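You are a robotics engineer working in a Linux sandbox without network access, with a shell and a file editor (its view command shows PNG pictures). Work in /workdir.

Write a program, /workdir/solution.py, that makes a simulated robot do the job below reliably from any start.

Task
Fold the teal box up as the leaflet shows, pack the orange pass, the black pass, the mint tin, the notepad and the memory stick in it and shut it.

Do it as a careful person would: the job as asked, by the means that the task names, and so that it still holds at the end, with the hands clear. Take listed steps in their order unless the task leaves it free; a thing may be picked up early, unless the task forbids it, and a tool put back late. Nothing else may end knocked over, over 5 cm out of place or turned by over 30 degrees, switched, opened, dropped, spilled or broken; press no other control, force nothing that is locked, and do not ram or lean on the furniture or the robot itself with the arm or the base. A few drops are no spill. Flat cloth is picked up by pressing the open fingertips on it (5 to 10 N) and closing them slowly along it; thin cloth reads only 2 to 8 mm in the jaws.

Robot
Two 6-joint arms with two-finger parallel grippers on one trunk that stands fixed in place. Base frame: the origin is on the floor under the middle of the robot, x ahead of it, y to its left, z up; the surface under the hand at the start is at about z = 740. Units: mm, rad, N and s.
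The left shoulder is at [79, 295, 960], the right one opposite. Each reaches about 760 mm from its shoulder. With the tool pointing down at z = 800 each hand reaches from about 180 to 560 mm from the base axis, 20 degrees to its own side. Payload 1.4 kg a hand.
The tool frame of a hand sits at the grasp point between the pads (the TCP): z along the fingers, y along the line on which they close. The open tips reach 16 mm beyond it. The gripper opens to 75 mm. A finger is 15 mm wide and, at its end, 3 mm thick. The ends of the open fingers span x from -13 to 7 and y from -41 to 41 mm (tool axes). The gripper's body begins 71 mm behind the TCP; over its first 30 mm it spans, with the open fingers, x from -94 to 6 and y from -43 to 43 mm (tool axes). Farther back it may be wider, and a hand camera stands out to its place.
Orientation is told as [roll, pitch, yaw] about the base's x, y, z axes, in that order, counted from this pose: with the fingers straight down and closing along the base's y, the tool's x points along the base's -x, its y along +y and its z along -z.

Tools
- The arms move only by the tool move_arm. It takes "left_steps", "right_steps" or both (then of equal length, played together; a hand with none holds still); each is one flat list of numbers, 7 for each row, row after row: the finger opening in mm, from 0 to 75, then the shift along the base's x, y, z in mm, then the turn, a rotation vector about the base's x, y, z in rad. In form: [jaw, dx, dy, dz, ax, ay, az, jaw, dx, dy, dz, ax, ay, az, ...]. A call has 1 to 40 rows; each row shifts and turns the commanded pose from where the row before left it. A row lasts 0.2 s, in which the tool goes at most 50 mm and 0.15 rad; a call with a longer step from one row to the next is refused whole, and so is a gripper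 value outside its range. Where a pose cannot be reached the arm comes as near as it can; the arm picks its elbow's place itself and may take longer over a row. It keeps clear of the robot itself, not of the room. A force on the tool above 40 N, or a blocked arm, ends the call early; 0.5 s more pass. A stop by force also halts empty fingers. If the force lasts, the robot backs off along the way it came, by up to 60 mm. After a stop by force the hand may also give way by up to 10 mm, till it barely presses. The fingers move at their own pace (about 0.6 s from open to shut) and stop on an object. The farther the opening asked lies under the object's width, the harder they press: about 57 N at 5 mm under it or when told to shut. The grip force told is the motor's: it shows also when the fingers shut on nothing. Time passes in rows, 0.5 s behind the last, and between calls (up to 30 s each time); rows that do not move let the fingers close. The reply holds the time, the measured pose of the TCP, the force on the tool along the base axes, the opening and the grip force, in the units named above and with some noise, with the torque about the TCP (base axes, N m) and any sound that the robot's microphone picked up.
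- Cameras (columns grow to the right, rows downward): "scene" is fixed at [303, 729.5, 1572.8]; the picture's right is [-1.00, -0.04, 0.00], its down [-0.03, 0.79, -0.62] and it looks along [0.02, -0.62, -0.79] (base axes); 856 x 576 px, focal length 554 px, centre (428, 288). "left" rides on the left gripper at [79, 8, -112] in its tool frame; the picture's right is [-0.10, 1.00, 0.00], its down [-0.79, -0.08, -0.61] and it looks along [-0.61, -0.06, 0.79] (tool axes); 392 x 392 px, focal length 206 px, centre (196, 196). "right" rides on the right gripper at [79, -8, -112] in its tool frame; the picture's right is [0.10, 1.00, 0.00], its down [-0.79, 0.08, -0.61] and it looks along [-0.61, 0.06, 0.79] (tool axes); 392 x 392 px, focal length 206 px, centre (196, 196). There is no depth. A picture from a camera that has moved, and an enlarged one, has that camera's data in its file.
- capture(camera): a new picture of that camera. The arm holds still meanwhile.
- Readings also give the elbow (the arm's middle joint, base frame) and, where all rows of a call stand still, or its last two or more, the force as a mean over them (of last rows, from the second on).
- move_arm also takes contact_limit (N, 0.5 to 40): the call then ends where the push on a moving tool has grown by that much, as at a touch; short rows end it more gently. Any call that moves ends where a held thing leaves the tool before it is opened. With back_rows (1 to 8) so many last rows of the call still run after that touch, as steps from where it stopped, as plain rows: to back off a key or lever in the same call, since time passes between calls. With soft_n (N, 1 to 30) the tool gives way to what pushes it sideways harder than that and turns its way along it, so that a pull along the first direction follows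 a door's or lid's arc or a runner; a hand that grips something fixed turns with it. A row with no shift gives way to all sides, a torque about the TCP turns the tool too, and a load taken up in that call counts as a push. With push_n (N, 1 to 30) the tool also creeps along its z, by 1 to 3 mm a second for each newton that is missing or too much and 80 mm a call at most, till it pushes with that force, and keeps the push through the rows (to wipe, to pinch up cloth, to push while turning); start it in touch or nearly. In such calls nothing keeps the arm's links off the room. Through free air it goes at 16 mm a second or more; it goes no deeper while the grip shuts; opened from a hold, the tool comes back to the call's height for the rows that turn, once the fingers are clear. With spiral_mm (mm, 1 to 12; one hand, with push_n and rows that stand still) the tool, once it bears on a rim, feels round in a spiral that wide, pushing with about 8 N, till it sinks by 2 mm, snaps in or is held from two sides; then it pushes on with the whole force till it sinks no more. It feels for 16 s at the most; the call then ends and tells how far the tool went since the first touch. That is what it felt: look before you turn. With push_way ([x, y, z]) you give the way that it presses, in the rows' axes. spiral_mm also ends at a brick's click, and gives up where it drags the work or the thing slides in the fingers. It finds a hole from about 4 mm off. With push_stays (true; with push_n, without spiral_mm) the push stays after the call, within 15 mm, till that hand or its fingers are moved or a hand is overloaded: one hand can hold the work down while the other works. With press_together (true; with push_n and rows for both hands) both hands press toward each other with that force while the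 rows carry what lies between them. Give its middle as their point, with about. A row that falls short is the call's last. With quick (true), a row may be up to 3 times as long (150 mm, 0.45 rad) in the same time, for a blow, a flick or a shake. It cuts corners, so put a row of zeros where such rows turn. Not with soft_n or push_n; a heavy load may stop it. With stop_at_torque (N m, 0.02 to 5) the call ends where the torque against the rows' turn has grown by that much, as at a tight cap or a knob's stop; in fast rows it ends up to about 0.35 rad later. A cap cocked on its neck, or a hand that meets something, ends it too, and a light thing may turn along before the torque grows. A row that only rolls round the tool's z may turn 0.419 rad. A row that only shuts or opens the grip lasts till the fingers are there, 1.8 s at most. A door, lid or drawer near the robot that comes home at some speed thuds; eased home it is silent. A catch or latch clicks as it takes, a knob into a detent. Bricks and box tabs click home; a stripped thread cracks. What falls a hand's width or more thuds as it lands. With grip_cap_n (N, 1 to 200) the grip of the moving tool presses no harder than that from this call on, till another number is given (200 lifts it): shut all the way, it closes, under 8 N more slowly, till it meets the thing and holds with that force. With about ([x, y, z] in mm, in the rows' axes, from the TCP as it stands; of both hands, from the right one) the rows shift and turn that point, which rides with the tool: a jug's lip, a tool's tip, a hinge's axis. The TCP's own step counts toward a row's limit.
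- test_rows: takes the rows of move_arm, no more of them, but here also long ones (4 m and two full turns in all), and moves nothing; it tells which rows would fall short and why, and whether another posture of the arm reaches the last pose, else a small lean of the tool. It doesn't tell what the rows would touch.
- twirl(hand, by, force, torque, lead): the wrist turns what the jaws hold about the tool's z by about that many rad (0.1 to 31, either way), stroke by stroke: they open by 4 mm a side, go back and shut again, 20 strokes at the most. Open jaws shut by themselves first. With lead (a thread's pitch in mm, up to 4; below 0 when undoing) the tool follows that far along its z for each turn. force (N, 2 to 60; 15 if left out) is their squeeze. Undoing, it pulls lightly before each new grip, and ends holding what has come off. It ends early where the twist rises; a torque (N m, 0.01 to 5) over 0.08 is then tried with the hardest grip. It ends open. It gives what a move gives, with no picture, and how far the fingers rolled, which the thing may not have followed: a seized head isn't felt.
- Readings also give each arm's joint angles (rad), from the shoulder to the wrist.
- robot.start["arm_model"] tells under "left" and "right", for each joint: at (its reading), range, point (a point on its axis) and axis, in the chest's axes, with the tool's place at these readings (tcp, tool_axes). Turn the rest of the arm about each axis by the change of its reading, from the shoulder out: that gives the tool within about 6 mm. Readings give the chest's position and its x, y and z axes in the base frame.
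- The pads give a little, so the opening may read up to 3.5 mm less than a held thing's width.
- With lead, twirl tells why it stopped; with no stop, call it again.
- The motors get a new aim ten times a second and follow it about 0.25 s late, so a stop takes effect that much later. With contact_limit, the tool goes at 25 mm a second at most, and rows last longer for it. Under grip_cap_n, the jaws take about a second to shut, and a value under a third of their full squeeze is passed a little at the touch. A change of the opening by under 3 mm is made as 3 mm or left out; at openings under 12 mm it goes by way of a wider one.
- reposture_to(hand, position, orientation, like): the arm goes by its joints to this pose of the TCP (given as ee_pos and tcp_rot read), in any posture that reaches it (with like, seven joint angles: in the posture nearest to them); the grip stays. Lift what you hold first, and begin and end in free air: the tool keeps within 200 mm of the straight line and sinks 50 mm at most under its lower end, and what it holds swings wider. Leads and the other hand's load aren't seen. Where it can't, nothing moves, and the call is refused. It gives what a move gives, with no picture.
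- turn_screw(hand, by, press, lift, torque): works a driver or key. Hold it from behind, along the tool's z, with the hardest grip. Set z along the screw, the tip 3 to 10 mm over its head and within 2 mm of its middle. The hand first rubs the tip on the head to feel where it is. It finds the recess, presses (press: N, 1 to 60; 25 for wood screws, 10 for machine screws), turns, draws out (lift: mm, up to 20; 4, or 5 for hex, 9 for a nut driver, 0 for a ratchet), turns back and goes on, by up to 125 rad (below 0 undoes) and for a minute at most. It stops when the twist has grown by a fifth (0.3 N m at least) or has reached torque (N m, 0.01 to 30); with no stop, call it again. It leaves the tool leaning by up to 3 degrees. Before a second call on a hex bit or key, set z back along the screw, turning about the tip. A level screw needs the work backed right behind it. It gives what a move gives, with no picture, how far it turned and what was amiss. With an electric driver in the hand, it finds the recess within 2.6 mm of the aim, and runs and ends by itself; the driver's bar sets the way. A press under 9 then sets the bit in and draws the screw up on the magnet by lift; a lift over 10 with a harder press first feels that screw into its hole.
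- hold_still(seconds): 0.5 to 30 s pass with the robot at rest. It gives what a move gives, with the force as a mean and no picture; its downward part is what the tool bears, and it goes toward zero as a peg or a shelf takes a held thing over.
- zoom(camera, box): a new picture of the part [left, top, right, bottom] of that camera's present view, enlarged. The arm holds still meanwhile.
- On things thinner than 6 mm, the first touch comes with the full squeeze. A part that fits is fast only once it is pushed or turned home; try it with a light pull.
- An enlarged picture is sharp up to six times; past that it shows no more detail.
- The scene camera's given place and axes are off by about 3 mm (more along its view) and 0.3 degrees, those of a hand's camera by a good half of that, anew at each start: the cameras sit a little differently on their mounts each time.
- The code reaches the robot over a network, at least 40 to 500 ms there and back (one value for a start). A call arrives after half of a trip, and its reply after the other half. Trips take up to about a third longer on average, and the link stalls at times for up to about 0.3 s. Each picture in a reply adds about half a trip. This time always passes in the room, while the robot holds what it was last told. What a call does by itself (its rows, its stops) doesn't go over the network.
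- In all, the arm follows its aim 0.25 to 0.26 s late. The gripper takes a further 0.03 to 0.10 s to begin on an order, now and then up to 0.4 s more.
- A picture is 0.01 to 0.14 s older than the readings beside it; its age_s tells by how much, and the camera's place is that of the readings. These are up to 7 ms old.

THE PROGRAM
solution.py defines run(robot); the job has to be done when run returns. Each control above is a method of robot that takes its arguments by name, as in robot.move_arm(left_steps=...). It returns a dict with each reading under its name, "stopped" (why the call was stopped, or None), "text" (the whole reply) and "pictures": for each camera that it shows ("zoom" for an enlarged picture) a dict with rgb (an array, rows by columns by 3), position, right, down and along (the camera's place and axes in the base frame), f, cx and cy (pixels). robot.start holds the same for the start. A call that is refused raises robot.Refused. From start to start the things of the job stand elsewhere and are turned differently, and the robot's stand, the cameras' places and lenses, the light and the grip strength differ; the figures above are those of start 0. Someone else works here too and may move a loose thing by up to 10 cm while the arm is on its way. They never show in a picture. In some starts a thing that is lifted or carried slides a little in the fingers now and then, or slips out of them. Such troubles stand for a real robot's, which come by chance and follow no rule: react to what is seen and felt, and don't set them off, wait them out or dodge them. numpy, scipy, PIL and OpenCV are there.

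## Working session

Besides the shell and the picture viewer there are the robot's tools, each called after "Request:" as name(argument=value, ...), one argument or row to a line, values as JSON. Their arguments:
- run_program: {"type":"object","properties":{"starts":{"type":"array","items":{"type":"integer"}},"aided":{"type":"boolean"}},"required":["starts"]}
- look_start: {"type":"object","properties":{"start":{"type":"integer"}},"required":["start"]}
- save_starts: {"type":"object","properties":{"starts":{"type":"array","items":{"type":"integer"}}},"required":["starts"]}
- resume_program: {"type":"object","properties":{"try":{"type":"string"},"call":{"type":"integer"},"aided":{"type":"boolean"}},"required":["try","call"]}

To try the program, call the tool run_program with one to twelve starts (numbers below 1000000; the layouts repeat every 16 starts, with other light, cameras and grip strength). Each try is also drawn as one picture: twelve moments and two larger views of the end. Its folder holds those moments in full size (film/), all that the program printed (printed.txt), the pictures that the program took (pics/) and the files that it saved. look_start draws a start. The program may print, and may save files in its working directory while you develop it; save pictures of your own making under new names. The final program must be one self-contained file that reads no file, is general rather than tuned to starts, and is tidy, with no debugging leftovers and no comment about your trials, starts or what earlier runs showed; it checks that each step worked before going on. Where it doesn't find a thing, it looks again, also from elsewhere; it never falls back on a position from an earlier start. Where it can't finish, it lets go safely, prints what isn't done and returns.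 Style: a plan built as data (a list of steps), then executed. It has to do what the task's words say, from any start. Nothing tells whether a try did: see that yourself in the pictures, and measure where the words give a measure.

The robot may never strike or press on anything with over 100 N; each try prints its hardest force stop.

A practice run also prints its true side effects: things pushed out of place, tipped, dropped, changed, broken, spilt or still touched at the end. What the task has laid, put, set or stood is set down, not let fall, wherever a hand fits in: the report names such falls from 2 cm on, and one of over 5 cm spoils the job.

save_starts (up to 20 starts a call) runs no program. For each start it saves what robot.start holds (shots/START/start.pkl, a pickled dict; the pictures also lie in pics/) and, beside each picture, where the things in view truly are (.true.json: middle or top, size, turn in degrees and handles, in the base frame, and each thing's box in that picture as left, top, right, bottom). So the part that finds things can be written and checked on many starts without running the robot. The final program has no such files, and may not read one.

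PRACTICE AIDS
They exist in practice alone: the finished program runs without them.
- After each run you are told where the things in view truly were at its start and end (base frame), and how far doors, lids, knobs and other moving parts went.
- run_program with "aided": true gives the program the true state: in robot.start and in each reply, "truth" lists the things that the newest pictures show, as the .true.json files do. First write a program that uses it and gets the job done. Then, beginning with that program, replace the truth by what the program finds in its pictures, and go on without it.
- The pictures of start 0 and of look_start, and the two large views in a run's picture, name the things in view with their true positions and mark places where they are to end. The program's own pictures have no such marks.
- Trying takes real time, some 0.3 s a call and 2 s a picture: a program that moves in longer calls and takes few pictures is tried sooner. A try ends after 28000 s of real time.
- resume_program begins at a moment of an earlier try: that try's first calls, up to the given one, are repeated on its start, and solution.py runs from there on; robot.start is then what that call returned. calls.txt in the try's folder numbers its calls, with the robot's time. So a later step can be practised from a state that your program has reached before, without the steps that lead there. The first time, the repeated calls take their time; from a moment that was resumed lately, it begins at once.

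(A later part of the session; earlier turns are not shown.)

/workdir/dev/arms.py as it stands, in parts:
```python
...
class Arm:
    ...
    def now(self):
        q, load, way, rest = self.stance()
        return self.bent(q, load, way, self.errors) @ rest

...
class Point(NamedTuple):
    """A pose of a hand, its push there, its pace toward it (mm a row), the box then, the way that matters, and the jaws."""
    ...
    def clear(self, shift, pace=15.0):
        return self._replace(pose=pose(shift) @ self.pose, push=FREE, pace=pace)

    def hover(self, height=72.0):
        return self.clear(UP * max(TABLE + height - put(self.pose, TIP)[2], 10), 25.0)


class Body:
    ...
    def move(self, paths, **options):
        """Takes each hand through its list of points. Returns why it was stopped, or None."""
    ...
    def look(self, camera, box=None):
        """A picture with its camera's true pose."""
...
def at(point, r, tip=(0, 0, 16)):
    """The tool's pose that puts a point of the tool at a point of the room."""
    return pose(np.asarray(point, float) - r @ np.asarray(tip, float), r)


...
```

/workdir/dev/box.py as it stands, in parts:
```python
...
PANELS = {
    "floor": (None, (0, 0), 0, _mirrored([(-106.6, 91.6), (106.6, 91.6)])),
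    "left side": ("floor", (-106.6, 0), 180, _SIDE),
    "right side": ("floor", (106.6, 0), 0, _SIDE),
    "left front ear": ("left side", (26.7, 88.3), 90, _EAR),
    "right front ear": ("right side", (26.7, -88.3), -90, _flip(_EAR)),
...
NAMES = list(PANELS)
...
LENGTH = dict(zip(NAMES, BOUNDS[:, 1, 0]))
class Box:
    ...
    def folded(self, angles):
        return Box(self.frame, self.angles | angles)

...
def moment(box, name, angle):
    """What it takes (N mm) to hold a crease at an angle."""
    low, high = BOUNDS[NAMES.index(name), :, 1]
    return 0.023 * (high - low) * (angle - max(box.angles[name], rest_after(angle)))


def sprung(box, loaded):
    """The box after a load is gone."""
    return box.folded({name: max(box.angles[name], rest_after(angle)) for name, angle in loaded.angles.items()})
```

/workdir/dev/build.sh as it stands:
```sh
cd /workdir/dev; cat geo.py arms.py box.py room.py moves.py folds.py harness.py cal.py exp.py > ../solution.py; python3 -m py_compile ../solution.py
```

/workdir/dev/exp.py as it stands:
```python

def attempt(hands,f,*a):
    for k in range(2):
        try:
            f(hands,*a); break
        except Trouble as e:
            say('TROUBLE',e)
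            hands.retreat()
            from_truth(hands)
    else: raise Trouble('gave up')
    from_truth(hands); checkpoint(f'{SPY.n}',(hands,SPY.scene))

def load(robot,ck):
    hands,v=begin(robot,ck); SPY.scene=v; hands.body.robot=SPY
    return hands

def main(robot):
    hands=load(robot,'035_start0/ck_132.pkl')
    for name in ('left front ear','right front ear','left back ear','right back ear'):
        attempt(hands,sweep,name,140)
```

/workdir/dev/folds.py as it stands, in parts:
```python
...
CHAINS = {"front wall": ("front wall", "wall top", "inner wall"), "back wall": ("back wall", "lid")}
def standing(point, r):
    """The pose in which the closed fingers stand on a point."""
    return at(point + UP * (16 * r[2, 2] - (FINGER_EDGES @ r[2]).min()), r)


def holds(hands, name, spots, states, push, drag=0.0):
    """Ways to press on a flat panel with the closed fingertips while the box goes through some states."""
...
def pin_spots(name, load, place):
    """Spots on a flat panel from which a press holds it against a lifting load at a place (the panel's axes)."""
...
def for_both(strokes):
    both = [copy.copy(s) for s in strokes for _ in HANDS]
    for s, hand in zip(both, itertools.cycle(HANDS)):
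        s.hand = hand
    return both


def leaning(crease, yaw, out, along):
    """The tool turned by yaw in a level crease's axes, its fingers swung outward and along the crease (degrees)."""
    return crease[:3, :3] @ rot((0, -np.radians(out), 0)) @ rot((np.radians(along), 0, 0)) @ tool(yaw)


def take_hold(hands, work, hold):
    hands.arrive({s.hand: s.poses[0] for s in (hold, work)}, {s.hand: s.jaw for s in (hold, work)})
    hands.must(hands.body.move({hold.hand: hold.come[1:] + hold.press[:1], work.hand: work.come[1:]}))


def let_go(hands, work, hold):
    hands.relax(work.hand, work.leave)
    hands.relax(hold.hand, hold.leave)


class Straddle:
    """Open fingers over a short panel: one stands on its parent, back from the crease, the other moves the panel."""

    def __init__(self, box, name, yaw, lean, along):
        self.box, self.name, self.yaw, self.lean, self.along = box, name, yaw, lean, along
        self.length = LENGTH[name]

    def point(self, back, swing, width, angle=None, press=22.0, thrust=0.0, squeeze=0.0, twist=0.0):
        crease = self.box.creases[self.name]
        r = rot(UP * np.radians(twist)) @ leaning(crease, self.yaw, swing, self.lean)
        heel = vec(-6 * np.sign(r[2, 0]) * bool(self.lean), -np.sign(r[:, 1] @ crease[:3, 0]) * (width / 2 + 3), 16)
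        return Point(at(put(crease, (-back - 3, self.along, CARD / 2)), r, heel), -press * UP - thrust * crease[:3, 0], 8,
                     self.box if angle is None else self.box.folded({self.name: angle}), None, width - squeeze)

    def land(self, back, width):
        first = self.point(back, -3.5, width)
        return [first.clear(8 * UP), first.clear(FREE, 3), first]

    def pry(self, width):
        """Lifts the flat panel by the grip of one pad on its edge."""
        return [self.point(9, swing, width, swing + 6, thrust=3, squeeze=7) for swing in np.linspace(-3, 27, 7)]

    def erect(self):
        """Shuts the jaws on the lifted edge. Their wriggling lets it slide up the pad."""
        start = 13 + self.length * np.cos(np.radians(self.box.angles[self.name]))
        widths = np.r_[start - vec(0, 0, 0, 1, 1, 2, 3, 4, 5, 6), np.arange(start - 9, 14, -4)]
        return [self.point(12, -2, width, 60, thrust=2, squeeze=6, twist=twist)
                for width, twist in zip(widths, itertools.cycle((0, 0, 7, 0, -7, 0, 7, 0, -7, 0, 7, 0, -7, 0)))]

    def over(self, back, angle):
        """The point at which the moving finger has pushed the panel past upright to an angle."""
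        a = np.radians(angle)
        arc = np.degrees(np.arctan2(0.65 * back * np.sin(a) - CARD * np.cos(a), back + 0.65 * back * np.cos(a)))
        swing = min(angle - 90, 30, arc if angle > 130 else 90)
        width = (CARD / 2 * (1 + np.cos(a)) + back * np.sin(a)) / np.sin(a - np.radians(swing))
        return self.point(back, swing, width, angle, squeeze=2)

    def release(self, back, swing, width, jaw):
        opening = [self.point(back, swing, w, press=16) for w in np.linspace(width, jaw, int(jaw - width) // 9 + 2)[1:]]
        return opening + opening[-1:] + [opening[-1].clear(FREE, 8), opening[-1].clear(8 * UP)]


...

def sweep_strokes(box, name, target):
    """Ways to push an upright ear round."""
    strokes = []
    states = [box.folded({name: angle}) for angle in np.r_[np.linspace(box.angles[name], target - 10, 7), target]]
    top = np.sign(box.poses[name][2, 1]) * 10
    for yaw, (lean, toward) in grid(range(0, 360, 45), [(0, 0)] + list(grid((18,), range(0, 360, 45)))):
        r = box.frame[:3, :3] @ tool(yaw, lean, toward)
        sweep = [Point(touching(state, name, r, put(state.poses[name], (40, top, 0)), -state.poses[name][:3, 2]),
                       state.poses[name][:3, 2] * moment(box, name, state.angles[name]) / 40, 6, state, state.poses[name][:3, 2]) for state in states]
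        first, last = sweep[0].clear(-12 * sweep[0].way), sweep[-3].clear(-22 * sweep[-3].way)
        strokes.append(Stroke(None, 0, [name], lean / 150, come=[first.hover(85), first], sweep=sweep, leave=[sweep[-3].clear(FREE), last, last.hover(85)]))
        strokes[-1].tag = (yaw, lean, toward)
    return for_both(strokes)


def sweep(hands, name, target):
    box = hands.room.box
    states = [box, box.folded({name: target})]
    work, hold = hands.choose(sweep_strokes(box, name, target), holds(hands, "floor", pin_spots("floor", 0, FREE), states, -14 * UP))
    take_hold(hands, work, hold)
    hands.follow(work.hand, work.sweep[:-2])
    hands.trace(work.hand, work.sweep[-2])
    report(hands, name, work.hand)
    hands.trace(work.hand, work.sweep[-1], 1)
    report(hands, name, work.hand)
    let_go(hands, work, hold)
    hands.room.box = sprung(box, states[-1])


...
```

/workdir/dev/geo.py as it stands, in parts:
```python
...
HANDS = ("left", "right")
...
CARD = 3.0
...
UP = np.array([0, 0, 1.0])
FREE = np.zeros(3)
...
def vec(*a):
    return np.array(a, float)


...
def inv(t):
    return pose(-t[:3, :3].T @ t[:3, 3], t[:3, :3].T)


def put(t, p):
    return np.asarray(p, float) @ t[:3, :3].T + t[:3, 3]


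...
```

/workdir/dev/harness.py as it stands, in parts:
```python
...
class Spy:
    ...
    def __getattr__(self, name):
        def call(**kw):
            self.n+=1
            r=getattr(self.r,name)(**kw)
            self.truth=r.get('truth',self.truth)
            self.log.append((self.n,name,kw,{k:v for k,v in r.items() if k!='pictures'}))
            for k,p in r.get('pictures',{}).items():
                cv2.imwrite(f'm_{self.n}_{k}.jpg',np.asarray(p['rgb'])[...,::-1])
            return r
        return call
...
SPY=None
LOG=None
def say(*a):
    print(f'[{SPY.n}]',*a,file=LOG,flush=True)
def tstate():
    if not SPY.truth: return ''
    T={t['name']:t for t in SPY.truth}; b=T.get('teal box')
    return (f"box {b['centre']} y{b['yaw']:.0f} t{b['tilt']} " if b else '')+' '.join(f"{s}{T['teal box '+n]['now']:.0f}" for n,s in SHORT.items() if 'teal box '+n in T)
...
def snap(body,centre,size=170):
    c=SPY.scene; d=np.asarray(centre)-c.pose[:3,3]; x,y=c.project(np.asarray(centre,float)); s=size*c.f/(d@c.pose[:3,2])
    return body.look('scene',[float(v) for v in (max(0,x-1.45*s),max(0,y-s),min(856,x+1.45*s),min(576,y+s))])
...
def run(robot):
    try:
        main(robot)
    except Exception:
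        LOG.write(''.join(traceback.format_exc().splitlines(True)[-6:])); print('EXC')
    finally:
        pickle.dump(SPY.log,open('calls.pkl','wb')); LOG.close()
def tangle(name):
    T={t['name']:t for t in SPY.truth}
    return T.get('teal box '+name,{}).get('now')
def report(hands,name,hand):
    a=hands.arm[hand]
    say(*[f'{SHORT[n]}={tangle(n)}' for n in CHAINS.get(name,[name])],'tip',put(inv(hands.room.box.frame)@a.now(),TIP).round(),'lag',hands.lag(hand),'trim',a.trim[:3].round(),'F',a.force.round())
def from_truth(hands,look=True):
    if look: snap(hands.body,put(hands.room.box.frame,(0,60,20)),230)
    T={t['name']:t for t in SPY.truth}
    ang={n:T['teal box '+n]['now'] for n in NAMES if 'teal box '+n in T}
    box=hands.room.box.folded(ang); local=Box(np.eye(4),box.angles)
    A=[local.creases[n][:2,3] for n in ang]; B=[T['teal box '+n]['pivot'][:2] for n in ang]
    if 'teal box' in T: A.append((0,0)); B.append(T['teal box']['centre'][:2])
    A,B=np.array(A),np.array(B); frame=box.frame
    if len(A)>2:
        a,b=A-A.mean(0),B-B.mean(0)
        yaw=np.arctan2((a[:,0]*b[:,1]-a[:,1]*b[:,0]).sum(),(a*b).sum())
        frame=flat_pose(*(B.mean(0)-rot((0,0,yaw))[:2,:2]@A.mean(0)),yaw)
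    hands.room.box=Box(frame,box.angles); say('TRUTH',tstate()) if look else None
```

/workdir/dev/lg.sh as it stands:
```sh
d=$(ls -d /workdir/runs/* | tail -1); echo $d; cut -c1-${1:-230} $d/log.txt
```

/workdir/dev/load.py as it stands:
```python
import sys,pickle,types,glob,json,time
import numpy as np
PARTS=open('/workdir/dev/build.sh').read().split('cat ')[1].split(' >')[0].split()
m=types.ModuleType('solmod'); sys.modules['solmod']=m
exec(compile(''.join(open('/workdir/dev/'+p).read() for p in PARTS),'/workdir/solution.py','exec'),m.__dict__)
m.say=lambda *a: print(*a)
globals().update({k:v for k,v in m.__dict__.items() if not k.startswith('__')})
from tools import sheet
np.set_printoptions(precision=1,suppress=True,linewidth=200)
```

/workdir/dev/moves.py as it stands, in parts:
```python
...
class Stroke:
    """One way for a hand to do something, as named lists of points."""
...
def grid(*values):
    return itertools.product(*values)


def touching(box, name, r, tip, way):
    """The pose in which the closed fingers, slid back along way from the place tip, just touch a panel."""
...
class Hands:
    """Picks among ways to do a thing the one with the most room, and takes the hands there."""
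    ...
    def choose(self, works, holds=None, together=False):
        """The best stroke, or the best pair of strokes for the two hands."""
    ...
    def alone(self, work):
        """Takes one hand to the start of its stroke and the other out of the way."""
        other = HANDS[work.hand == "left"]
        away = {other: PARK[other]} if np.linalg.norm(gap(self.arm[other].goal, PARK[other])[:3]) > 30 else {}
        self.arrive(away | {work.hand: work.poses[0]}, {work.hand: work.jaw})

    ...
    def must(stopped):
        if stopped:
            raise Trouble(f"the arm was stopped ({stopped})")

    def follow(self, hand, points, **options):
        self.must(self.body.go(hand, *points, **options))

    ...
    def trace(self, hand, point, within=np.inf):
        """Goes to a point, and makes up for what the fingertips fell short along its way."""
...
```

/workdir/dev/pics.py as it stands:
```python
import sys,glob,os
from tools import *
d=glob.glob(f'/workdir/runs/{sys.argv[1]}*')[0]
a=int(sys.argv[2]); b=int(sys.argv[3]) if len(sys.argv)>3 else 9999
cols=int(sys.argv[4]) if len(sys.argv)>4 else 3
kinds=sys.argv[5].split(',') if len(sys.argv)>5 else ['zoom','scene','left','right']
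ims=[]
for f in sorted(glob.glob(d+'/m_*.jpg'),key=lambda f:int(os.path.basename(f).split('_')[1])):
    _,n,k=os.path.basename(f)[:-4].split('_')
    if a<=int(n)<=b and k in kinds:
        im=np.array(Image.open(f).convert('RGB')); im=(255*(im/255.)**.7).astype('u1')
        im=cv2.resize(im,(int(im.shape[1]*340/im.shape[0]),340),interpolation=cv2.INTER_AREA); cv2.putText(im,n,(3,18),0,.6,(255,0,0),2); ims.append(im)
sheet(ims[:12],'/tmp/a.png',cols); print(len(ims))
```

```bash
cd /workdir/dev && python - <<'E'
import re
s=open('harness.py').read()
s=s.replace("""                cv2.imwrite(f'm_{self.n}_{k}.jpg',np.asarray(p['rgb'])[...,::-1])
""","""                cv2.imwrite(f'm_{self.n}_{k}.jpg',np.asarray(p['rgb'])[...,::-1]); self.last=p
""")
s=s.replace("pickle.dump(SPY.log,open('calls.pkl','wb')); LOG.close()","pickle.dump(SPY.log,open('calls.pkl','wb')); pickle.dump(VIEWS,open('views.pkl','wb')); LOG.close()")
s+='''
VIEWS=[]
def keep(hands,camera,view):
    VIEWS.append(dict(n=SPY.n,camera=camera,picture=SPY.last,pose=view.pose,truth=SPY.truth,frame=hands.room.box.frame,angles=hands.room.box.angles,
                      arms={h:(a.now(),a.width) for h,a in hands.arm.items()},errors={h:a.errors for h,a in hands.arm.items()}))
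def peek(hands,*cams):
    for c in cams or HANDS:
        keep(hands,c,hands.body.look(c))
'''
s=s.replace("    if look: snap(hands.body,put(hands.room.box.frame,(0,60,20)),230)\n","    if look: peek(hands); keep(hands,'scene',snap(hands.body,put(hands.room.box.frame,(0,60,20)),230))\n")
open('harness.py','w').write(s)

s=open('folds.py').read()
# rocking wriggle, chain-aware straddle
a=s.index('class Straddle:'); b=s.index('def sweep_strokes')
s=s[:a]+'''class Straddle:
    """Open fingers over a short panel: one stands on its parent, back from the crease, the other moves the panel."""

    def __init__(self, box, name, yaw, lean, along):
        self.box, self.name, self.yaw, self.lean, self.along = box, name, yaw, lean, along
        self.names = (name, "inner wall") if name == "wall top" else (name,)
        self.length = sum(LENGTH[name] for name in self.names)
        self.back = min(9, 63 - self.length)

    def angle(self):
        return sum(self.box.angles[name] for name in self.names)

    def point(self, back, swing, width, angle=None, press=22.0, thrust=0.0, squeeze=0.0, rock=0.0):
        crease = self.box.creases[self.name]
        r = leaning(crease, self.yaw, swing, self.lean + rock)
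        heel = vec(-np.clip(20 * r[2, 0] * np.cos(np.radians(swing)), -6, 6), -np.sign(r[:, 1] @ crease[:3, 0]) * (width / 2 + 3), 16)
        state = self.box if angle is None else self.box.folded(dict.fromkeys(self.names, angle / len(self.names)))
        return Point(at(put(crease, (-back - 3, self.along, CARD / 2)), r, heel), -press * UP - thrust * crease[:3, 0], 8,
                     state, None, width - squeeze)

    def land(self, back, width):
        first = self.point(back, -3.5, width)
        return [first.clear(8 * UP), first.clear(FREE, 3), first]

    def pry(self, back, width, rest):
        """Lifts the panel by the grip of one pad on its edge."""
        return [self.point(back, swing, width, rest + swing + 6, thrust=3, squeeze=7) for swing in np.linspace(-3, 29, 7)]

    def rocking(self, back, width):
        """Lets the gripped edge walk up the pad."""
        return [self.point(back, -2, width, thrust=2, squeeze=10, rock=rock) for rock in (4, 8, 8, 0, -8, -8, 0, 8, 8, 0, -8, -8, 0, 0)]

    def over(self, back, angle):
        """The point at which the moving finger has pushed the panel past upright to an angle."""
        a = np.radians(angle)
        arc = np.degrees(np.arctan2(0.65 * back * np.sin(a) - CARD * np.cos(a), back + 0.65 * back * np.cos(a)))
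        swing = min(angle - 90, 30, arc if angle > 130 else 90)
        width = (CARD / 2 * (1 + np.cos(a)) + back * np.sin(a)) / np.sin(a - np.radians(swing))
        return self.point(back, swing, width, angle, squeeze=2)

    def release(self, back, swing, width, jaw):
        opening = [self.point(back, swing, w, press=16) for w in np.linspace(width, jaw, int(max(jaw - width, 0)) // 9 + 2)[1:]]
        return opening + opening[-1:] + [opening[-1].clear(FREE, 8), opening[-1].clear(8 * UP)]


def fold_strokes(box, name, peak):
    strokes = []
    for yaw, lean, along in grid((-90, 90), (-12, 0, 12), (-40, 0, 40) if name != "wall top" else (-15, 0, 15)):
        hand = Straddle(box, name, yaw, lean, along)
        jaw = min(hand.length + 22, 75)
        land = hand.land(hand.back, jaw)
        turn = [hand.pry(hand.back, jaw - 13, 0)[-1], hand.over(12, 120)]
        turn += [hand.over(44, 125), hand.over(44, peak)] if peak > 120 else []
        strokes.append(Stroke(None, jaw, [PANELS[name][0], *hand.names], abs(lean) / 30 + abs(along) / 1000,
                              come=[land[0].hover(), land[0], land[2]], turn=turn, leave=[hand.point(12, 5, 75, 70).hover(80)]))
        strokes[-1].straddle, strokes[-1].tag = hand, (yaw, lean, along)
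    return for_both(strokes)


def fold(hands, name, peak, enough):
    """Folds a short panel with one hand, in a few strokes."""
    work = hands.choose(fold_strokes(hands.room.box, name, peak))
    hand, arm, fingers = work.hand, hands.arm[work.hand], work.straddle
    def rep(what):
        t = inv(fingers.box.creases[name]) @ arm.now()
        s = np.sign(t[0, 1])
        say(what, *[tangle(n) for n in fingers.names], 'w', arm.width, 'G', hands.body.reply[hand+'_grip_force'], 'a', np.degrees(np.arctan2(t[0, 2], -t[2, 2])).round(), 'in', put(t, (0, -s * arm.width / 2, 16)).round(),
            'F', arm.force.round(), tstate()[5:17],tstate()[26:30])

    hands.alone(work)
    peek(hands, hand)
    for _ in range(6):
        rest = fingers.angle()
        span = fingers.length * np.cos(np.radians(rest))
        if rest < 52:
            back = min(63 - span, 9 if rest < 5 else 14)
            jaw = min(back + span + 13, 75)
            grip = fingers.point(back, -3.5, span + back, thrust=3, squeeze=8)
            hands.follow(hand, fingers.land(back, jaw) + [grip] * 4, grip_cap_n=15)
            rep('grip')
            for _ in range(4 if rest > 5 else 0):
                before = arm.width
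                if before < back + 0.78 * fingers.length:
                    break
                hands.follow(hand, fingers.rocking(back, before))
                rep('rock')
            if arm.width < back + 0.78 * fingers.length:
                hands.follow(hand, [fingers.point(back, -2, width, thrust=2, squeeze=5) for width in np.arange(arm.width, back + 3, -4)])
                rep('shut')
            hands.follow(hand, fingers.pry(back, arm.width, rest))
            rep('pry')
            hands.follow(hand, fingers.release(back, 29, arm.width, jaw))
        else:
            back = min(46, 66 - span)
            over = [fingers.over(back, angle) for angle in np.arange(peak, 89, -6)]
            closing = [fingers.point(back, 0, width, squeeze=1) for width in np.arange(70, back + 2, -5)]
            hands.follow(hand, fingers.land(back, 75) + closing + over[::-1] + over[:1] * 2, grip_cap_n=18)
            rep('over')
            hands.follow(hand, over[1::2] + fingers.release(back, 0, back + 2, 75))
        from_truth(hands, False); fingers.box = hands.room.box
        say('rest', fingers.angle())
        if fingers.angle() > enough:
            break
    hands.follow(hand, [Point(arm.goal).hover(90)])


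def floor_holds(hands, states, press=14):
    return holds(hands, "floor", pin_spots("floor", 0, FREE), states, -press * UP)


def raise_front(hands, peak):
    """Wedges the closed fingers under the front wall and pushes it up."""
    box = hands.room.box
    crease, strokes = box.creases["front wall"], []
    states = [box.folded({"front wall": angle}) for angle in np.linspace(max(box.angles["front wall"], 15), peak, 8)]
    for yaw, lean, tilt, along in grid((-90, 90), (20, 30), (-18, 0, 18), (-25, 0, 25)):
        r = leaning(crease, yaw, -lean, tilt)
        push = [Point(touching(state, "front wall", r, put(state.poses["front wall"], (42, along, -CARD / 2)), -crease[:3, 0] * -1),
                      state.poses["front wall"][:3, 2] * moment(box, "front wall", state.angles["front wall"]) / 42, 6, state,
                      state.poses["front wall"][:3, 2]) for state in states]
        first = Point(standing(put(crease, (125, along, 2)), r), box=box)
        under = Point(standing(put(crease, (55, along, 2)), r), pace=7, box=states[0])
        last = push[3].clear(45 * crease[:3, 0])._replace(box=sprung(box, states[-1]))
        strokes.append(Stroke(None, 0, CHAINS["front wall"], abs(tilt) / 100, come=[first.hover(), first.clear(8 * UP), first.clear(FREE, 4)],
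                              push=[under] + push, leave=[push[4].clear(FREE), last, last.clear(30 * crease[:3, 0] + 70 * UP)]))
        strokes[-1].tag = (yaw, lean, tilt, along)
    work, hold = hands.choose(for_both(strokes), floor_holds(hands, [box, states[-1]]))
    take_hold(hands, work, hold)
    for point in work.push[:-1]:
        hands.follow(work.hand, [point])
        report(hands, "front wall", work.hand)
    hands.trace(work.hand, work.push[-1], 2)
    report(hands, "front wall", work.hand)
    let_go(hands, work, hold)


def roll_over(hands):
    """Rolls the inner wall over the ears with one finger while the other backs the front wall, and pinches it home."""
    box = hands.room.box
    crease, strokes = box.creases["front wall"], []
    outward = crease[:3, 0]
    front, bend = box.angles["front wall"], box.angles["wall top"] + box.angles["inner wall"]
    steps = [(front, bend, 20), ((front + 80) / 2, (bend + 65) / 2, 20), (80, 65, 20), (86, 80, 20), (89, 95, 18), (90, 110, 14),
             (90, 125, 9), (90, 140, 4), (90, 155, 0), (90, 168, 0), (90, 180, 0)]
    for yaw, tilt, along in grid((-90, 90), (-18, 0, 18), (-20, 0, 20)):
        points = []
        for front, bend, lean in steps:
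            state = box.folded({"front wall": front, "wall top": bend / 2, "inner wall": bend / 2})
            r = leaning(crease, yaw, -lean, tilt)
            normal = state.poses["inner wall"][:3, 2]
            tip = put(state.poses["inner wall"], (36, along, -CARD / 2))
            edge = 3 * np.clip((110 - bend) / 40, 0, 1)
            width = 75 if bend < 70 else np.clip(((crease[:3, 3] - tip) @ outward + 1.5 + (180 - bend) / 12) / np.cos(np.radians(lean)), 9, 75)
            heel = vec(-np.clip(20 * r[2, 0], -6, 6), -np.sign(r[:, 1] @ outward) * (width / 2 + edge), 16)
            points.append(Point(at(tip, r, heel), normal * 4 * np.clip((170 - bend) / 30, 0, 1) * (bend > 60), 5, state, normal, width))
        first, last = points[0].clear(14 * outward), points[-1]._replace(jaw=30)
        strokes.append(Stroke(None, 75, CHAINS["front wall"], abs(tilt) / 100, come=[first.hover(125), first], roll=points,
                              leave=[last, last.hover(85)]))
        strokes[-1].tag = (yaw, tilt, along)
    work, hold = hands.choose(for_both(strokes), floor_holds(hands, [box, box]))
    take_hold(hands, work, hold)
    for point in work.roll:
        hands.follow(work.hand, [point], grip_cap_n=20)
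        report(hands, "front wall", work.hand); say('   w', hands.arm[work.hand].width, point.jaw, [tangle(n) for n in NAMES[1:5]], hands.body.heard)
    hands.follow(work.hand, [work.roll[-1]._replace(jaw=6.5)] * 5)
    report(hands, "front wall", work.hand); say('   w', hands.arm[work.hand].width, point.jaw, [tangle(n) for n in NAMES[1:5]], hands.body.heard)
    let_go(hands, work, hold)


'''+s[b:]
s=s.replace("""    hands.must(hands.body.move({hold.hand: hold.come[1:] + hold.press[:1], work.hand: work.come[1:]}))
""","""    peek(hands)
    hands.must(hands.body.move({hold.hand: hold.come[1:] + hold.press[:1], work.hand: work.come[1:]}))
""")
s=s.replace("""    work, hold = hands.choose(sweep_strokes(box, name, target), holds(hands, "floor", pin_spots("floor", 0, FREE), states, -14 * UP))
    take_hold(hands, work, hold)
""","""    work, hold = hands.choose(sweep_strokes(box, name, target), floor_holds(hands, states))
    take_hold(hands, work, hold)
    peek(hands, work.hand)
""")
s=s.replace("-crease[:3, 0] * -1)","crease[:3, 0])")
open('folds.py','w').write(s)
s=open('exp.py').read()
s=s[:s.index('def main')]+'''def main(robot):
    hands=load(robot,'036_start0/ck_169.pkl')
    attempt(hands,sweep,'left front ear',122)
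'''
open('exp.py','w').write(s)
E
sh build.sh; cat plan_test.py
```

```text
from load import *
m.say=lambda *a: print(*a,end=' | ')
n,(h,v)=pickle.load(open('/workdir/runs/035_start0/ck_132.pkl','rb'))
for name in ('left front ear','right front ear','left back ear','right back ear'):
    box=h.room.box; t=time.time()
    try: h.choose(sweep_strokes(box,name,140),holds(h,"floor",pin_spots("floor",0,FREE),[box,box.folded({name:140})],-14*UP))
    except Trouble: print('none',end=' | ')
    print(time.time()-t)
```

Request:
resume_program(
  try="runs/036_start0",
  call=169,
  aided=true,
)

```text
start 0: the program ran to its end; ended at 545 s after 14 calls; force stops 0; side effects: none; picture: runs/037_start0/film.png
truly, at the start (base frame, mm): teal box middle [365.0, -128.0, 741.0], turned -2.0 degrees; orange pass middle [271.0, -389.0, 748.0], turned -129.0 degrees; teal box inside top [365.0, -126.0, 743.0], turned -2.0 degrees; black pass middle [449.0, -418.0, 748.0], turned 164.0 degrees; mint tin middle [298.0, 353.0, 749.0], turned -4.0 degrees; notepad middle [403.0, 476.0, 749.0], turned -64.0 degrees; memory stick middle [384.0, 349.0, 749.0], turned 103.0 degrees; teal box lid flap middle [379.0, 212.0, 741.0], turned to 0.0 degrees (shut 90.0, open 0.0); teal box lid middle [374.0, 104.0, 741.0], turned to 0.0 degrees (shut 90.0, open 0.0); teal box right lid wing middle [497.0, 102.0, 741.0], turned to 0.0 degrees (shut 90.0, open 0.0); teal box left lid wing middle [252.0, 112.0, 741.0], turned to 0.0 degrees (shut 90.0, open 0.0); teal box left side middle [232.0, -122.0, 741.0], turned to 0.0 degrees (shut 90.0, open 0.0); teal box left back ear middle [237.0, -5.0, 741.0], turned to 0.0 degrees (shut 90.0, open 0.0); teal box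 back wall middle [370.0, -9.0, 741.0], turned to -0.0 degrees (shut 90.0, open 0.0); teal box left front ear middle [227.0, -239.0, 741.0], turned to -0.0 degrees (shut 90.0, open 0.0); teal box right back ear middle [502.0, -16.0, 741.0], turned to 0.0 degrees (shut 90.0, open 0.0)
truly, at the end (base frame, mm): teal box middle [389.0, -110.0, 742.0], turned -6.0 degrees; orange pass middle [271.0, -389.0, 748.0], turned -129.0 degrees; teal box inside top [389.0, -109.0, 743.0], turned -6.0 degrees; black pass middle [449.0, -418.0, 748.0], turned 164.0 degrees; mint tin middle [298.0, 353.0, 749.0], turned -4.0 degrees; notepad middle [403.0, 476.0, 749.0], turned -64.0 degrees; memory stick middle [384.0, 349.0, 749.0], turned 103.0 degrees; teal box left back ear middle [303.0, -4.0, 778.0], turned to 71.4 degrees (shut 90.0, open 0.0); teal box left front ear middle [282.0, -202.0, 777.0], turned to 61.8 degrees (shut 90.0, open 0.0); teal box left side middle [269.0, -98.0, 765.0], turned to 60.4 degrees (shut 90.0, open 0.0); teal box back wall middle [400.0, 7.0, 742.0], turned to 0.0 degrees (shut 90.0, open 0.0); teal box front wall middle [377.0, -228.0, 742.0], turned to 0.0 degrees (shut 90.0, open 0.0); teal box wall top middle [374.0, -258.0, 742.0], turned to 0.0 degrees (shut 90.0, open 0.0); teal box inner wall middle [371.0, -287.0, 742.0], turned to 0.0 degrees (shut 90.0, open 0.0); teal box right back ear middle [493.0, -22.0, 778.0], turned to 69.2 degrees (shut 90.0, open 0.0); teal box left lid wing middle [310.0, 134.0, 762.0], turned to 87.0 degrees (shut 90.0, open 0.0)
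truly, parts that move: teal box lid flap turns from 90 (shut) to 0 (open) degrees: 0 at the start, 0 to 86.8 on the way, 86.8 at the end; teal box lid turns from 90 (shut) to 0 (open) degrees: 0 at the start, 0 to 0 on the way, 0 at the end; teal box right lid wing turns from 90 (shut) to 0 (open) degrees: 0 at the start, 0 to 84.8 on the way, 84.8 at the end; teal box left lid wing turns from 90 (shut) to 0 (open) degrees: 0 at the start, 0 to 87 on the way, 87 at the end; teal box left side turns from 90 (shut) to 0 (open) degrees: 0 at the start, 0 to 71.5 on the way, 60.4 at the end; teal box left back ear turns from 90 (shut) to 0 (open) degrees: 0 at the start, 0 to 140.5 on the way, 71.4 at the end; teal box back wall turns from 90 (shut) to 0 (open) degrees: -0 at the start, -0 to -0 on the way, 0 at the end; teal box left front ear turns from 90 (shut) to 0 (open) degrees: -0 at the start, -0 to 123.5 on the way, 61.8 at the end
```

```bash
cd /workdir && sh dev/lg.sh 220; cd dev; python pics.py 037 0 999 3
```

```text
/workdir/runs/037_start0
[169] choose 0.73 right [315  18 135] 0.93 left [-77.  62. -45.  18. -70.] 1.00
[169] route 0.14
[177] Lf=114.5 tip [-90. -80.  53.] lag [ 0.8 -0.1  1.1] trim [ 0. -0.  0.] F [-0. -1.  0.]
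[178] Lf=123.5 tip [-93. -74.  52.] lag [2.2 0.2 1.3] trim [ 0. -0.  0.] F [-3. -1.  2.]
[183] TRUTH box [389.0, -110.0, 742.0] y-6 t0 Ls60 Lf62 Lb71 Rb69 F0 T0 I0 B0 Lw87
[183] CHECKPOINT 183
6
```

View /tmp/a.png

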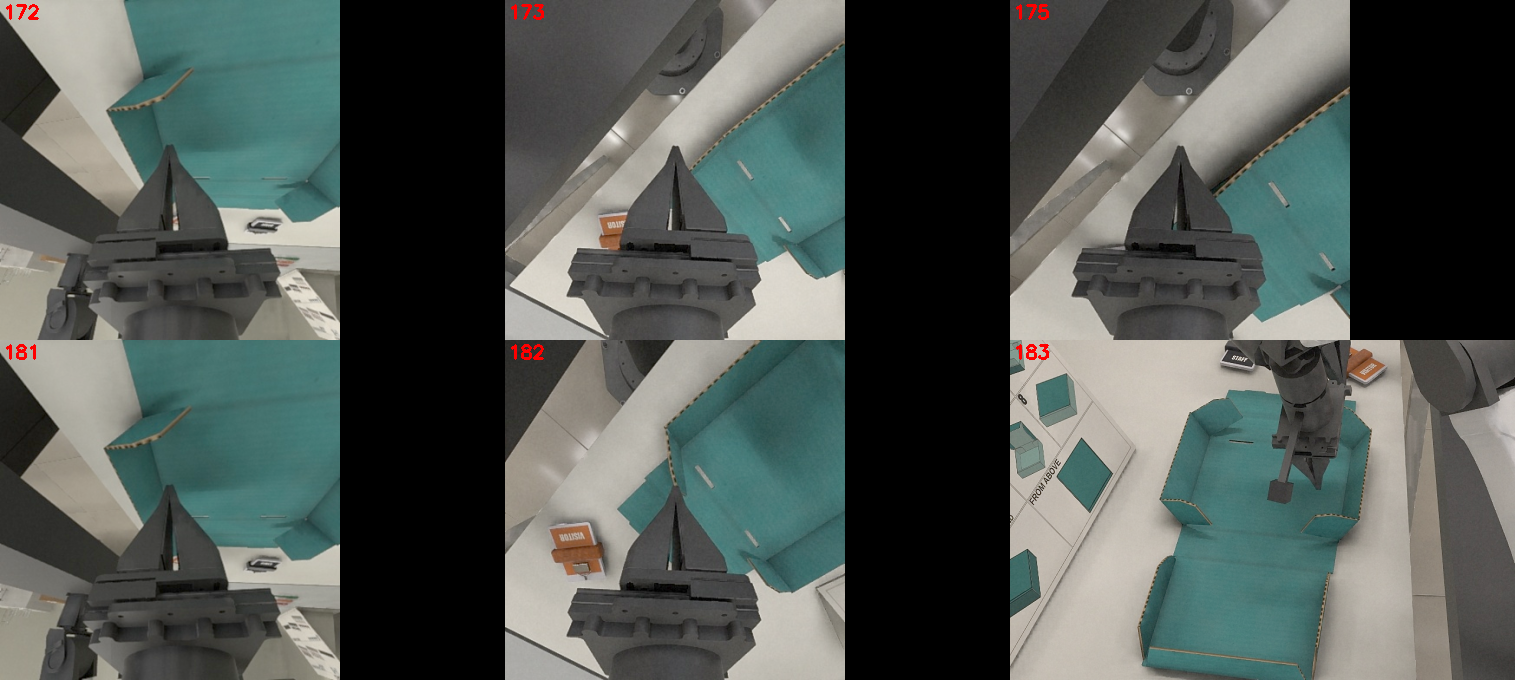

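```bash
cd /workdir/dev && cat > setmain.py <<'E'
import sys
s=open('/workdir/dev/exp.py').read()
s=s[:s.index('def main')]+'def main(robot):\n'+''.join('    '+l+'\n' for l in sys.stdin.read().splitlines())
open('/workdir/dev/exp.py','w').write(s)
import os; os.system('cd /workdir/dev && sh build.sh')
E
python setmain.py <<'E'
hands=load(robot,'037_start0/ck_183.pkl')
attempt(hands,fold,'wall top',110,35)
attempt(hands,raise_front,105)
E
cat > plan_test.py <<'E'
from load import *
n,(h,v)=pickle.load(open('/workdir/runs/037_start0/ck_183.pkl','rb'))
class Done(Exception): pass
def stop(*a): raise Done
m.take_hold=stop; m.Hands.alone=stop
def T(f,*a):
    t=time.time()
    try: f(h,*a)
    except Trouble: print('none',f.__name__)
    except Done: pass
    print('   %.1fs'%(time.time()-t))
T(fold,'wall top',110,35)
h.room.box=h.room.box.folded({'wall top':22,'inner wall':22})
T(raise_front,105)
h.room.box=h.room.box.folded({'front wall':54})
T(roll_over)
E
python plan_test.py
```

```text
choose 0.56 right [ 90  12 -15] 0.97
   0.1s
choose 0.81 right [90 30  0  0] 0.85 left [-26.  62.  90.   0.   0.] 0.91
   3.5s
choose 0.7 right [ 90  18 -20] 1.00 left [-26.  62.  45.  34. -25.] 1.00
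   3.2s
```

Request:
resume_program(
  try="runs/037_start0",
  call=183,
  aided=true,
)

```text
start 0: the program ran to its end; ended at 638 s after 42 calls; force stops 0; side effects: none; picture: runs/038_start0/film.png
truly, at the start (base frame, mm): teal box middle [365.0, -128.0, 741.0], turned -2.0 degrees; orange pass middle [271.0, -389.0, 748.0], turned -129.0 degrees; teal box inside top [365.0, -126.0, 743.0], turned -2.0 degrees; black pass middle [449.0, -418.0, 748.0], turned 164.0 degrees; mint tin middle [298.0, 353.0, 749.0], turned -4.0 degrees; notepad middle [403.0, 476.0, 749.0], turned -64.0 degrees; memory stick middle [384.0, 349.0, 749.0], turned 103.0 degrees; teal box lid flap middle [379.0, 212.0, 741.0], turned to 0.0 degrees (shut 90.0, open 0.0); teal box lid middle [374.0, 104.0, 741.0], turned to 0.0 degrees (shut 90.0, open 0.0); teal box right lid wing middle [497.0, 102.0, 741.0], turned to 0.0 degrees (shut 90.0, open 0.0); teal box left lid wing middle [252.0, 112.0, 741.0], turned to 0.0 degrees (shut 90.0, open 0.0); teal box left side middle [232.0, -122.0, 741.0], turned to 0.0 degrees (shut 90.0, open 0.0); teal box left back ear middle [237.0, -5.0, 741.0], turned to 0.0 degrees (shut 90.0, open 0.0); teal box back wall middle [370.0, -9.0, 741.0], turned to -0.0 degrees (shut 90.0, open 0.0); teal box left front ear middle [227.0, -239.0, 741.0], turned to -0.0 degrees (shut 90.0, open 0.0); teal box right back ear middle [502.0, -16.0, 741.0], turned to 0.0 degrees (shut 90.0, open 0.0)
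truly, at the end (base frame, mm): teal box middle [391.0, -112.0, 742.0], turned -5.0 degrees; orange pass middle [271.0, -389.0, 748.0], turned -129.0 degrees; teal box inside top [391.0, -110.0, 743.0], turned -5.0 degrees; black pass middle [449.0, -418.0, 748.0], turned 164.0 degrees; mint tin middle [298.0, 353.0, 749.0], turned -4.0 degrees; notepad middle [403.0, 476.0, 749.0], turned -64.0 degrees; memory stick middle [384.0, 349.0, 749.0], turned 103.0 degrees; teal box left back ear middle [306.0, -6.0, 778.0], turned to 70.9 degrees (shut 90.0, open 0.0); teal box inner wall middle [380.0, -241.0, 808.0], turned to 34.0 degrees (shut 90.0, open 0.0); teal box back wall middle [401.0, 6.0, 741.0], turned to -0.0 degrees (shut 90.0, open 0.0); teal box wall top middle [379.0, -245.0, 779.0], turned to 26.7 degrees (shut 90.0, open 0.0); teal box left side middle [273.0, -102.0, 765.0], turned to 63.0 degrees (shut 90.0, open 0.0); teal box right back ear middle [492.0, -21.0, 777.0], turned to 68.8 degrees (shut 90.0, open 0.0); teal box front wall middle [381.0, -223.0, 759.0], turned to 40.6 degrees (shut 90.0, open 0.0); teal box left front ear middle [288.0, -204.0, 777.0], turned to 64.4 degrees (shut 90.0, open 0.0); teal box right side middle [508.0, -122.0, 766.0], turned to 64.5 degrees (shut 90.0, open 0.0)
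truly, parts that move: teal box lid flap turns from 90 (shut) to 0 (open) degrees: 0 at the start, 0 to 0 on the way, 0 at the end; teal box lid turns from 90 (shut) to 0 (open) degrees: 0 at the start, 0 to 0 on the way, 0 at the end; teal box right lid wing turns from 90 (shut) to 0 (open) degrees: 0 at the start, 0 to 84.8 on the way, 84.8 at the end; teal box left lid wing turns from 90 (shut) to 0 (open) degrees: 0 at the start, 0 to 87 on the way, 87 at the end; teal box left side turns from 90 (shut) to 0 (open) degrees: 0 at the start, 0 to 70.3 on the way, 63 at the end; teal box left back ear turns from 90 (shut) to 0 (open) degrees: 0 at the start, 0 to 71.4 on the way, 70.9 at the end; teal box back wall turns from 90 (shut) to 0 (open) degrees: -0 at the start, -0 to -0 on the way, -0 at the end; teal box left front ear turns from 90 (shut) to 0 (open) degrees: -0 at the start, -0 to 123.5 on the way, 64.4 at the end
```

```bash
cd /workdir && sh dev/lg.sh 170
```

```text
/workdir/runs/038_start0
[183] choose 0.56 right [ 90  12 -15] 0.97
[187] grip 0.2 0.0 w 63.7 G 6.7 a -2.0 in [ -1. -13.   4.] F [-2. -6. 25.] 388.0, -114.  y-6
[188] pry 16.8 20.2 w 58.7 G 6.8 a 30.0 in [  2. -13.   6.] F [-1. -6. 20.] 388.0, -114.  y-6
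[189] rest 5.4
[190] grip 1.5 3.9 w 61.6 G 12.9 a -2.0 in [ -1. -12.   4.] F [ 0. -4. 27.] 388.0, -119.  y-6
[191] rock 2.7 5.4 w 60.8 G 10.5 a -2.0 in [ -1. -12.   4.] F [ 1. -6. 22.] 388.0, -119.  y-6
[192] rock 3.4 6.1 w 60.8 G 9.3 a -2.0 in [ -1. -12.   4.] F [ 2. -8. 22.] 388.0, -119.  y-6
[193] rock 5.2 8.2 w 59.8 G 11.4 a -2.0 in [ -1. -12.   4.] F [ 1. -6. 23.] 388.0, -119.  y-6
[194] rock 7.8 11.0 w 58.3 G 11.9 a -2.0 in [ -1. -12.   4.] F [-0. -6. 25.] 388.0, -119.  y-6
[195] pry 16.6 40.1 w 53.3 G 7.3 a 32.0 in [  4. -12.   6.] F [-4. -6. 22.] 388.0, -119.  y-6
[196] rest 16.8
[197] grip 2.4 14.5 w 60.8 G 9.7 a -2.0 in [ -3. -12.   4.] F [-6. -8. 26.] 388.0, -124.  y-6
[198] rock 7.3 23.1 w 54.4 G 12.2 a -2.0 in [ -1. -12.   4.] F [-1. -4. 24.] 388.0, -124.  y-6
[199] rock 14.0 32.8 w 44.3 G 0.0 a -3.0 in [ -1. -12.   4.] F [ 0. -5. 22.] 388.0, -124.  y-6
[200] shut 19.3 67.1 w 13.3 G 7.4 a -1.0 in [ -1. -12.   4.] F [-4. -4. 25.] 388.0, -123.  y-6
[201] pry 59.0 62.7 w 8.3 G 5.1 a 32.0 in [  3. -12.   7.] F [-2. -6. 20.] 388.0, -123.  y-6
[202] rest 60.4
[206] TRUTH box [388.0, -123.0, 742.0] y-6 t0 Ls60 Rs61 Lf62 Rf72 Lb71 Rb69 F-0 T27 I34
[206] CHECKPOINT 206
[206] choose 0.72 right [ 90  30   0 -25] 0.75 left [-26.  62.  90.   0.   0.] 0.95
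[212] F=-0.0 T=33.4 I=43.1 tip [ -25. -155.    6.] lag [ 0.6  8.5 -1.5] trim [0. 0. 0.] F [ 3. -7.  0.]
[213] F=3.7 T=33.5 I=39.6 tip [ -25. -155.   10.] lag [1.1 8.6 2.1] trim [0. 0. 0.] F [-2. -3. -2.]
[214] F=11.1 T=33.5 I=39.2 tip [ -25. -153.   18.] lag [ 1.2 11.9  3.3] trim [0. 0. 0.] F [ 0. -6. -1.]
[215] F=17.9 T=36.1 I=39.2 tip [ -24. -147.   25.] lag [ 0.8 13.8  3.8] trim [0. 0. 0.] F [ 2. -6. -2.]
[216] F=24.6 T=40.9 I=39.3 tip [ -23. -140.   33.] lag [-0.4 15.1  3.2] trim [0. 0. 0.] F [-1. -9. -0.]
[217] F=32.7 T=48.2 I=43.1 tip [ -21. -129.   41.] lag [-2.1 15.2  0.4] trim [0. 0. 0.] F [  0. -10.  -1.]
[218] F=40.2 T=51.1 I=44.3 tip [ -22. -119.   47.] lag [-1.4 15.3 -2.6] trim [0. 0. 0.] F [-0. -9.  5.]
[219] F=58.6 T=50.9 I=43.5 tip [ -23. -103.   56.] lag [ -1.5   9.4 -10.5] trim [0. 0. 0.] F [-1. -8.  9.]
[220] F=94.9 T=35.0 I=32.8 tip [-24. -69.  61.] lag [ -2.5 -14.4 -17.5] trim [0. 0. 0.] F [ 0. -4.  9.]
[225] TRUTH box [391.0, -112.0, 742.0] y-5 t0 Ls63 Rs64 Lf64 Lb71 Rb69 F41 T27 I34 B-0
[225] CHECKPOINT 225
```

```bash
cd /workdir/dev && python setmain.py <<'E'
hands=load(robot,'038_start0/ck_225.pkl')
attempt(hands,roll_over)
E
```

```text
(no output)
```

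Request:
resume_program(
  try="runs/038_start0",
  call=225,
  aided=true,
)

```text
start 0: the program ran to its end; ended at 669 s after 22 calls; force stops 0; side effects: welcome inner is still touched; picture: runs/039_start0/film.png
truly, at the start (base frame, mm): teal box middle [365.0, -128.0, 741.0], turned -2.0 degrees; orange pass middle [271.0, -389.0, 748.0], turned -129.0 degrees; teal box inside top [365.0, -126.0, 743.0], turned -2.0 degrees; black pass middle [449.0, -418.0, 748.0], turned 164.0 degrees; mint tin middle [298.0, 353.0, 749.0], turned -4.0 degrees; notepad middle [403.0, 476.0, 749.0], turned -64.0 degrees; memory stick middle [384.0, 349.0, 749.0], turned 103.0 degrees; teal box lid flap middle [379.0, 212.0, 741.0], turned to 0.0 degrees (shut 90.0, open 0.0); teal box lid middle [374.0, 104.0, 741.0], turned to 0.0 degrees (shut 90.0, open 0.0); teal box right lid wing middle [497.0, 102.0, 741.0], turned to 0.0 degrees (shut 90.0, open 0.0); teal box left lid wing middle [252.0, 112.0, 741.0], turned to 0.0 degrees (shut 90.0, open 0.0); teal box left side middle [232.0, -122.0, 741.0], turned to 0.0 degrees (shut 90.0, open 0.0); teal box left back ear middle [237.0, -5.0, 741.0], turned to 0.0 degrees (shut 90.0, open 0.0); teal box back wall middle [370.0, -9.0, 741.0], turned to -0.0 degrees (shut 90.0, open 0.0); teal box left front ear middle [227.0, -239.0, 741.0], turned to -0.0 degrees (shut 90.0, open 0.0); teal box right back ear middle [502.0, -16.0, 741.0], turned to 0.0 degrees (shut 90.0, open 0.0)
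truly, at the end (base frame, mm): teal box middle [391.0, -112.0, 741.0], turned -5.0 degrees; orange pass middle [271.0, -389.0, 748.0], turned -129.0 degrees; teal box inside top [391.0, -110.0, 743.0], turned -5.0 degrees; black pass middle [449.0, -418.0, 748.0], turned 164.0 degrees; mint tin middle [298.0, 353.0, 749.0], turned -4.0 degrees; notepad middle [403.0, 476.0, 749.0], turned -64.0 degrees; memory stick middle [384.0, 349.0, 749.0], turned 103.0 degrees; teal box inner wall middle [384.0, -193.0, 814.0], turned to 39.5 degrees (shut 90.0, open 0.0); teal box wall top middle [382.0, -216.0, 796.0], turned to 32.0 degrees (shut 90.0, open 0.0); teal box front wall middle [383.0, -210.0, 767.0], turned to 75.4 degrees (shut 90.0, open 0.0); teal box left back ear middle [309.0, -7.0, 777.0], turned to 70.9 degrees (shut 90.0, open 0.0); teal box left front ear middle [294.0, -195.0, 777.0], turned to 84.9 degrees (shut 90.0, open 0.0); teal box back wall middle [401.0, 6.0, 742.0], turned to 0.0 degrees (shut 90.0, open 0.0); teal box left side middle [275.0, -102.0, 766.0], turned to 67.5 degrees (shut 90.0, open 0.0); teal box right front ear middle [472.0, -211.0, 777.0], turned to 83.6 degrees (shut 90.0, open 0.0); teal box right back ear middle [490.0, -21.0, 776.0], turned to 68.8 degrees (shut 90.0, open 0.0)
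truly, parts that move: teal box lid flap turns from 90 (shut) to 0 (open) degrees: 0 at the start, 0 to 0 on the way, 0 at the end; teal box lid turns from 90 (shut) to 0 (open) degrees: 0 at the start, 0 to 0 on the way, 0 at the end; teal box right lid wing turns from 90 (shut) to 0 (open) degrees: 0 at the start, 0 to 0 on the way, 0 at the end; teal box left lid wing turns from 90 (shut) to 0 (open) degrees: 0 at the start, 0 to 87 on the way, 87 at the end; teal box left side turns from 90 (shut) to 0 (open) degrees: 0 at the start, 0 to 74.6 on the way, 67.5 at the end; teal box left back ear turns from 90 (shut) to 0 (open) degrees: 0 at the start, 0 to 71.4 on the way, 70.9 at the end; teal box back wall turns from 90 (shut) to 0 (open) degrees: -0 at the start, -0 to -0 on the way, 0 at the end; teal box left front ear turns from 90 (shut) to 0 (open) degrees: -0 at the start, -0 to 137 on the way, 84.9 at the end
```

```bash
cd /workdir && sh dev/lg.sh 170; cd dev; python pics.py 039 0 999 3
```

```text
/workdir/runs/039_start0
[225] choose 0.7 right [ 90  18 -20] 1.00 left [-26.  62.  45.  34. -25.] 1.00
[231] F=48.1 T=27.5 I=34.3 tip [ -17. -159.   65.] lag [ 1.6 -8.7  0.7] trim [0. 0. 0.] F [ 1. -2. -0.]
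[231]    w 74.9 75 [62.9, None, 65.4, 72.1] 
[232] F=64.8 T=29.3 I=35.6 tip [ -17. -132.   72.] lag [ 1.5 -6.2  1.8] trim [0. 0. 0.] F [ 1. -2. -2.]
[232]    w 74.9 75 [62.3, None, 76.1, 76.9] 
[233] F=81.2 T=30.2 I=37.9 tip [ -17. -107.   67.] lag [ 2.3 -1.6  2.6] trim [0. 0. 0.] F [-1. -2.  3.]
[233]    w 74.9 75 [62.7, None, 95.2, 94.2] 
[234] F=93.9 T=30.0 I=40.2 tip [-17. -78.  63.] lag [ 2.2 -4.4  0.4] trim [0. 0. 0.] F [-6. -2.  5.]
[234]    w 47.5 47.477506092343255 [66.7, None, 118.6, 117.2] 
[235] F=99.3 T=30.1 I=40.1 tip [-17. -72.  59.] lag [ 2.1 -5.7 -6.8] trim [0. 0. 0.] F [-3. -4. 10.]
[235]    w 50.8 51.02569910816338 [70.3, None, 129.1, 127.4] 
[236] F=99.8 T=31.0 I=40.4 tip [-17. -70.  60.] lag [  2.1  -6.3 -15.9] trim [0. 0. 0.] F [-6. -6. 16.]
[236]    w 47.5 48.60746607054033 [71.3, None, 131.1, 129.4] 
[237] F=99.8 T=32.2 I=40.7 tip [-17. -67.  61.] lag [  1.7  -9.5 -24. ] trim [0. 0. 0.] F [-9. -6. 21.]
[237]    w 42.8 42.90436813197944 [72.0, None, 132.4, 130.8] 
[238] F=99.7 T=32.7 I=42.0 tip [-17. -65.  61.] lag [  1.6 -14.1 -29.6] trim [0. 0. 0.] F [-7. -3. 26.]
[238]    w 36.7 35.5051833481446 [72.8, None, 133.7, 132.2] 
[239] F=99.3 T=35.2 I=40.5 tip [-16. -64.  62.] lag [ -0.3 -17.8 -35.8] trim [0. 0. 0.] F [-7.  1. 27.]
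[239]    w 28.4 26.69823568425705 [73.5, None, 134.9, 133.4] 
[240] F=99.2 T=38.7 I=37.0 tip [-16. -64.  60.] lag [ -0.4 -21.2 -37.2] trim [0. 0. 0.] F [-6. -0. 29.]
[240]    w 23.4 18.115338969507484 [73.9, None, 135.7, 134.3] 
[241] F=99.1 T=40.9 I=34.9 tip [-15. -66.  59.] lag [ -1.4 -22.7 -38.3] trim [0. 0. 0.] F [-7. -1. 29.]
[241]    w 16.6 9.700000000000015 [74.2, None, 136.4, 135.0] 
[242] F=99.0 T=41.8 I=34.4 tip [-13. -67.  59.] lag [ -2.8 -21.  -38.1] trim [0. 0. 0.] F [-8. -1. 30.]
[242]    w 8.6 9.700000000000015 [74.6, None, 137.0, 135.7] 
[247] TRUTH box [391.0, -112.0, 741.0] y-5 t0 Ls68 Lf85 Rf84 Lb71 Rb69 F75 T32 I40 B0
[247] CHECKPOINT 247
5
```

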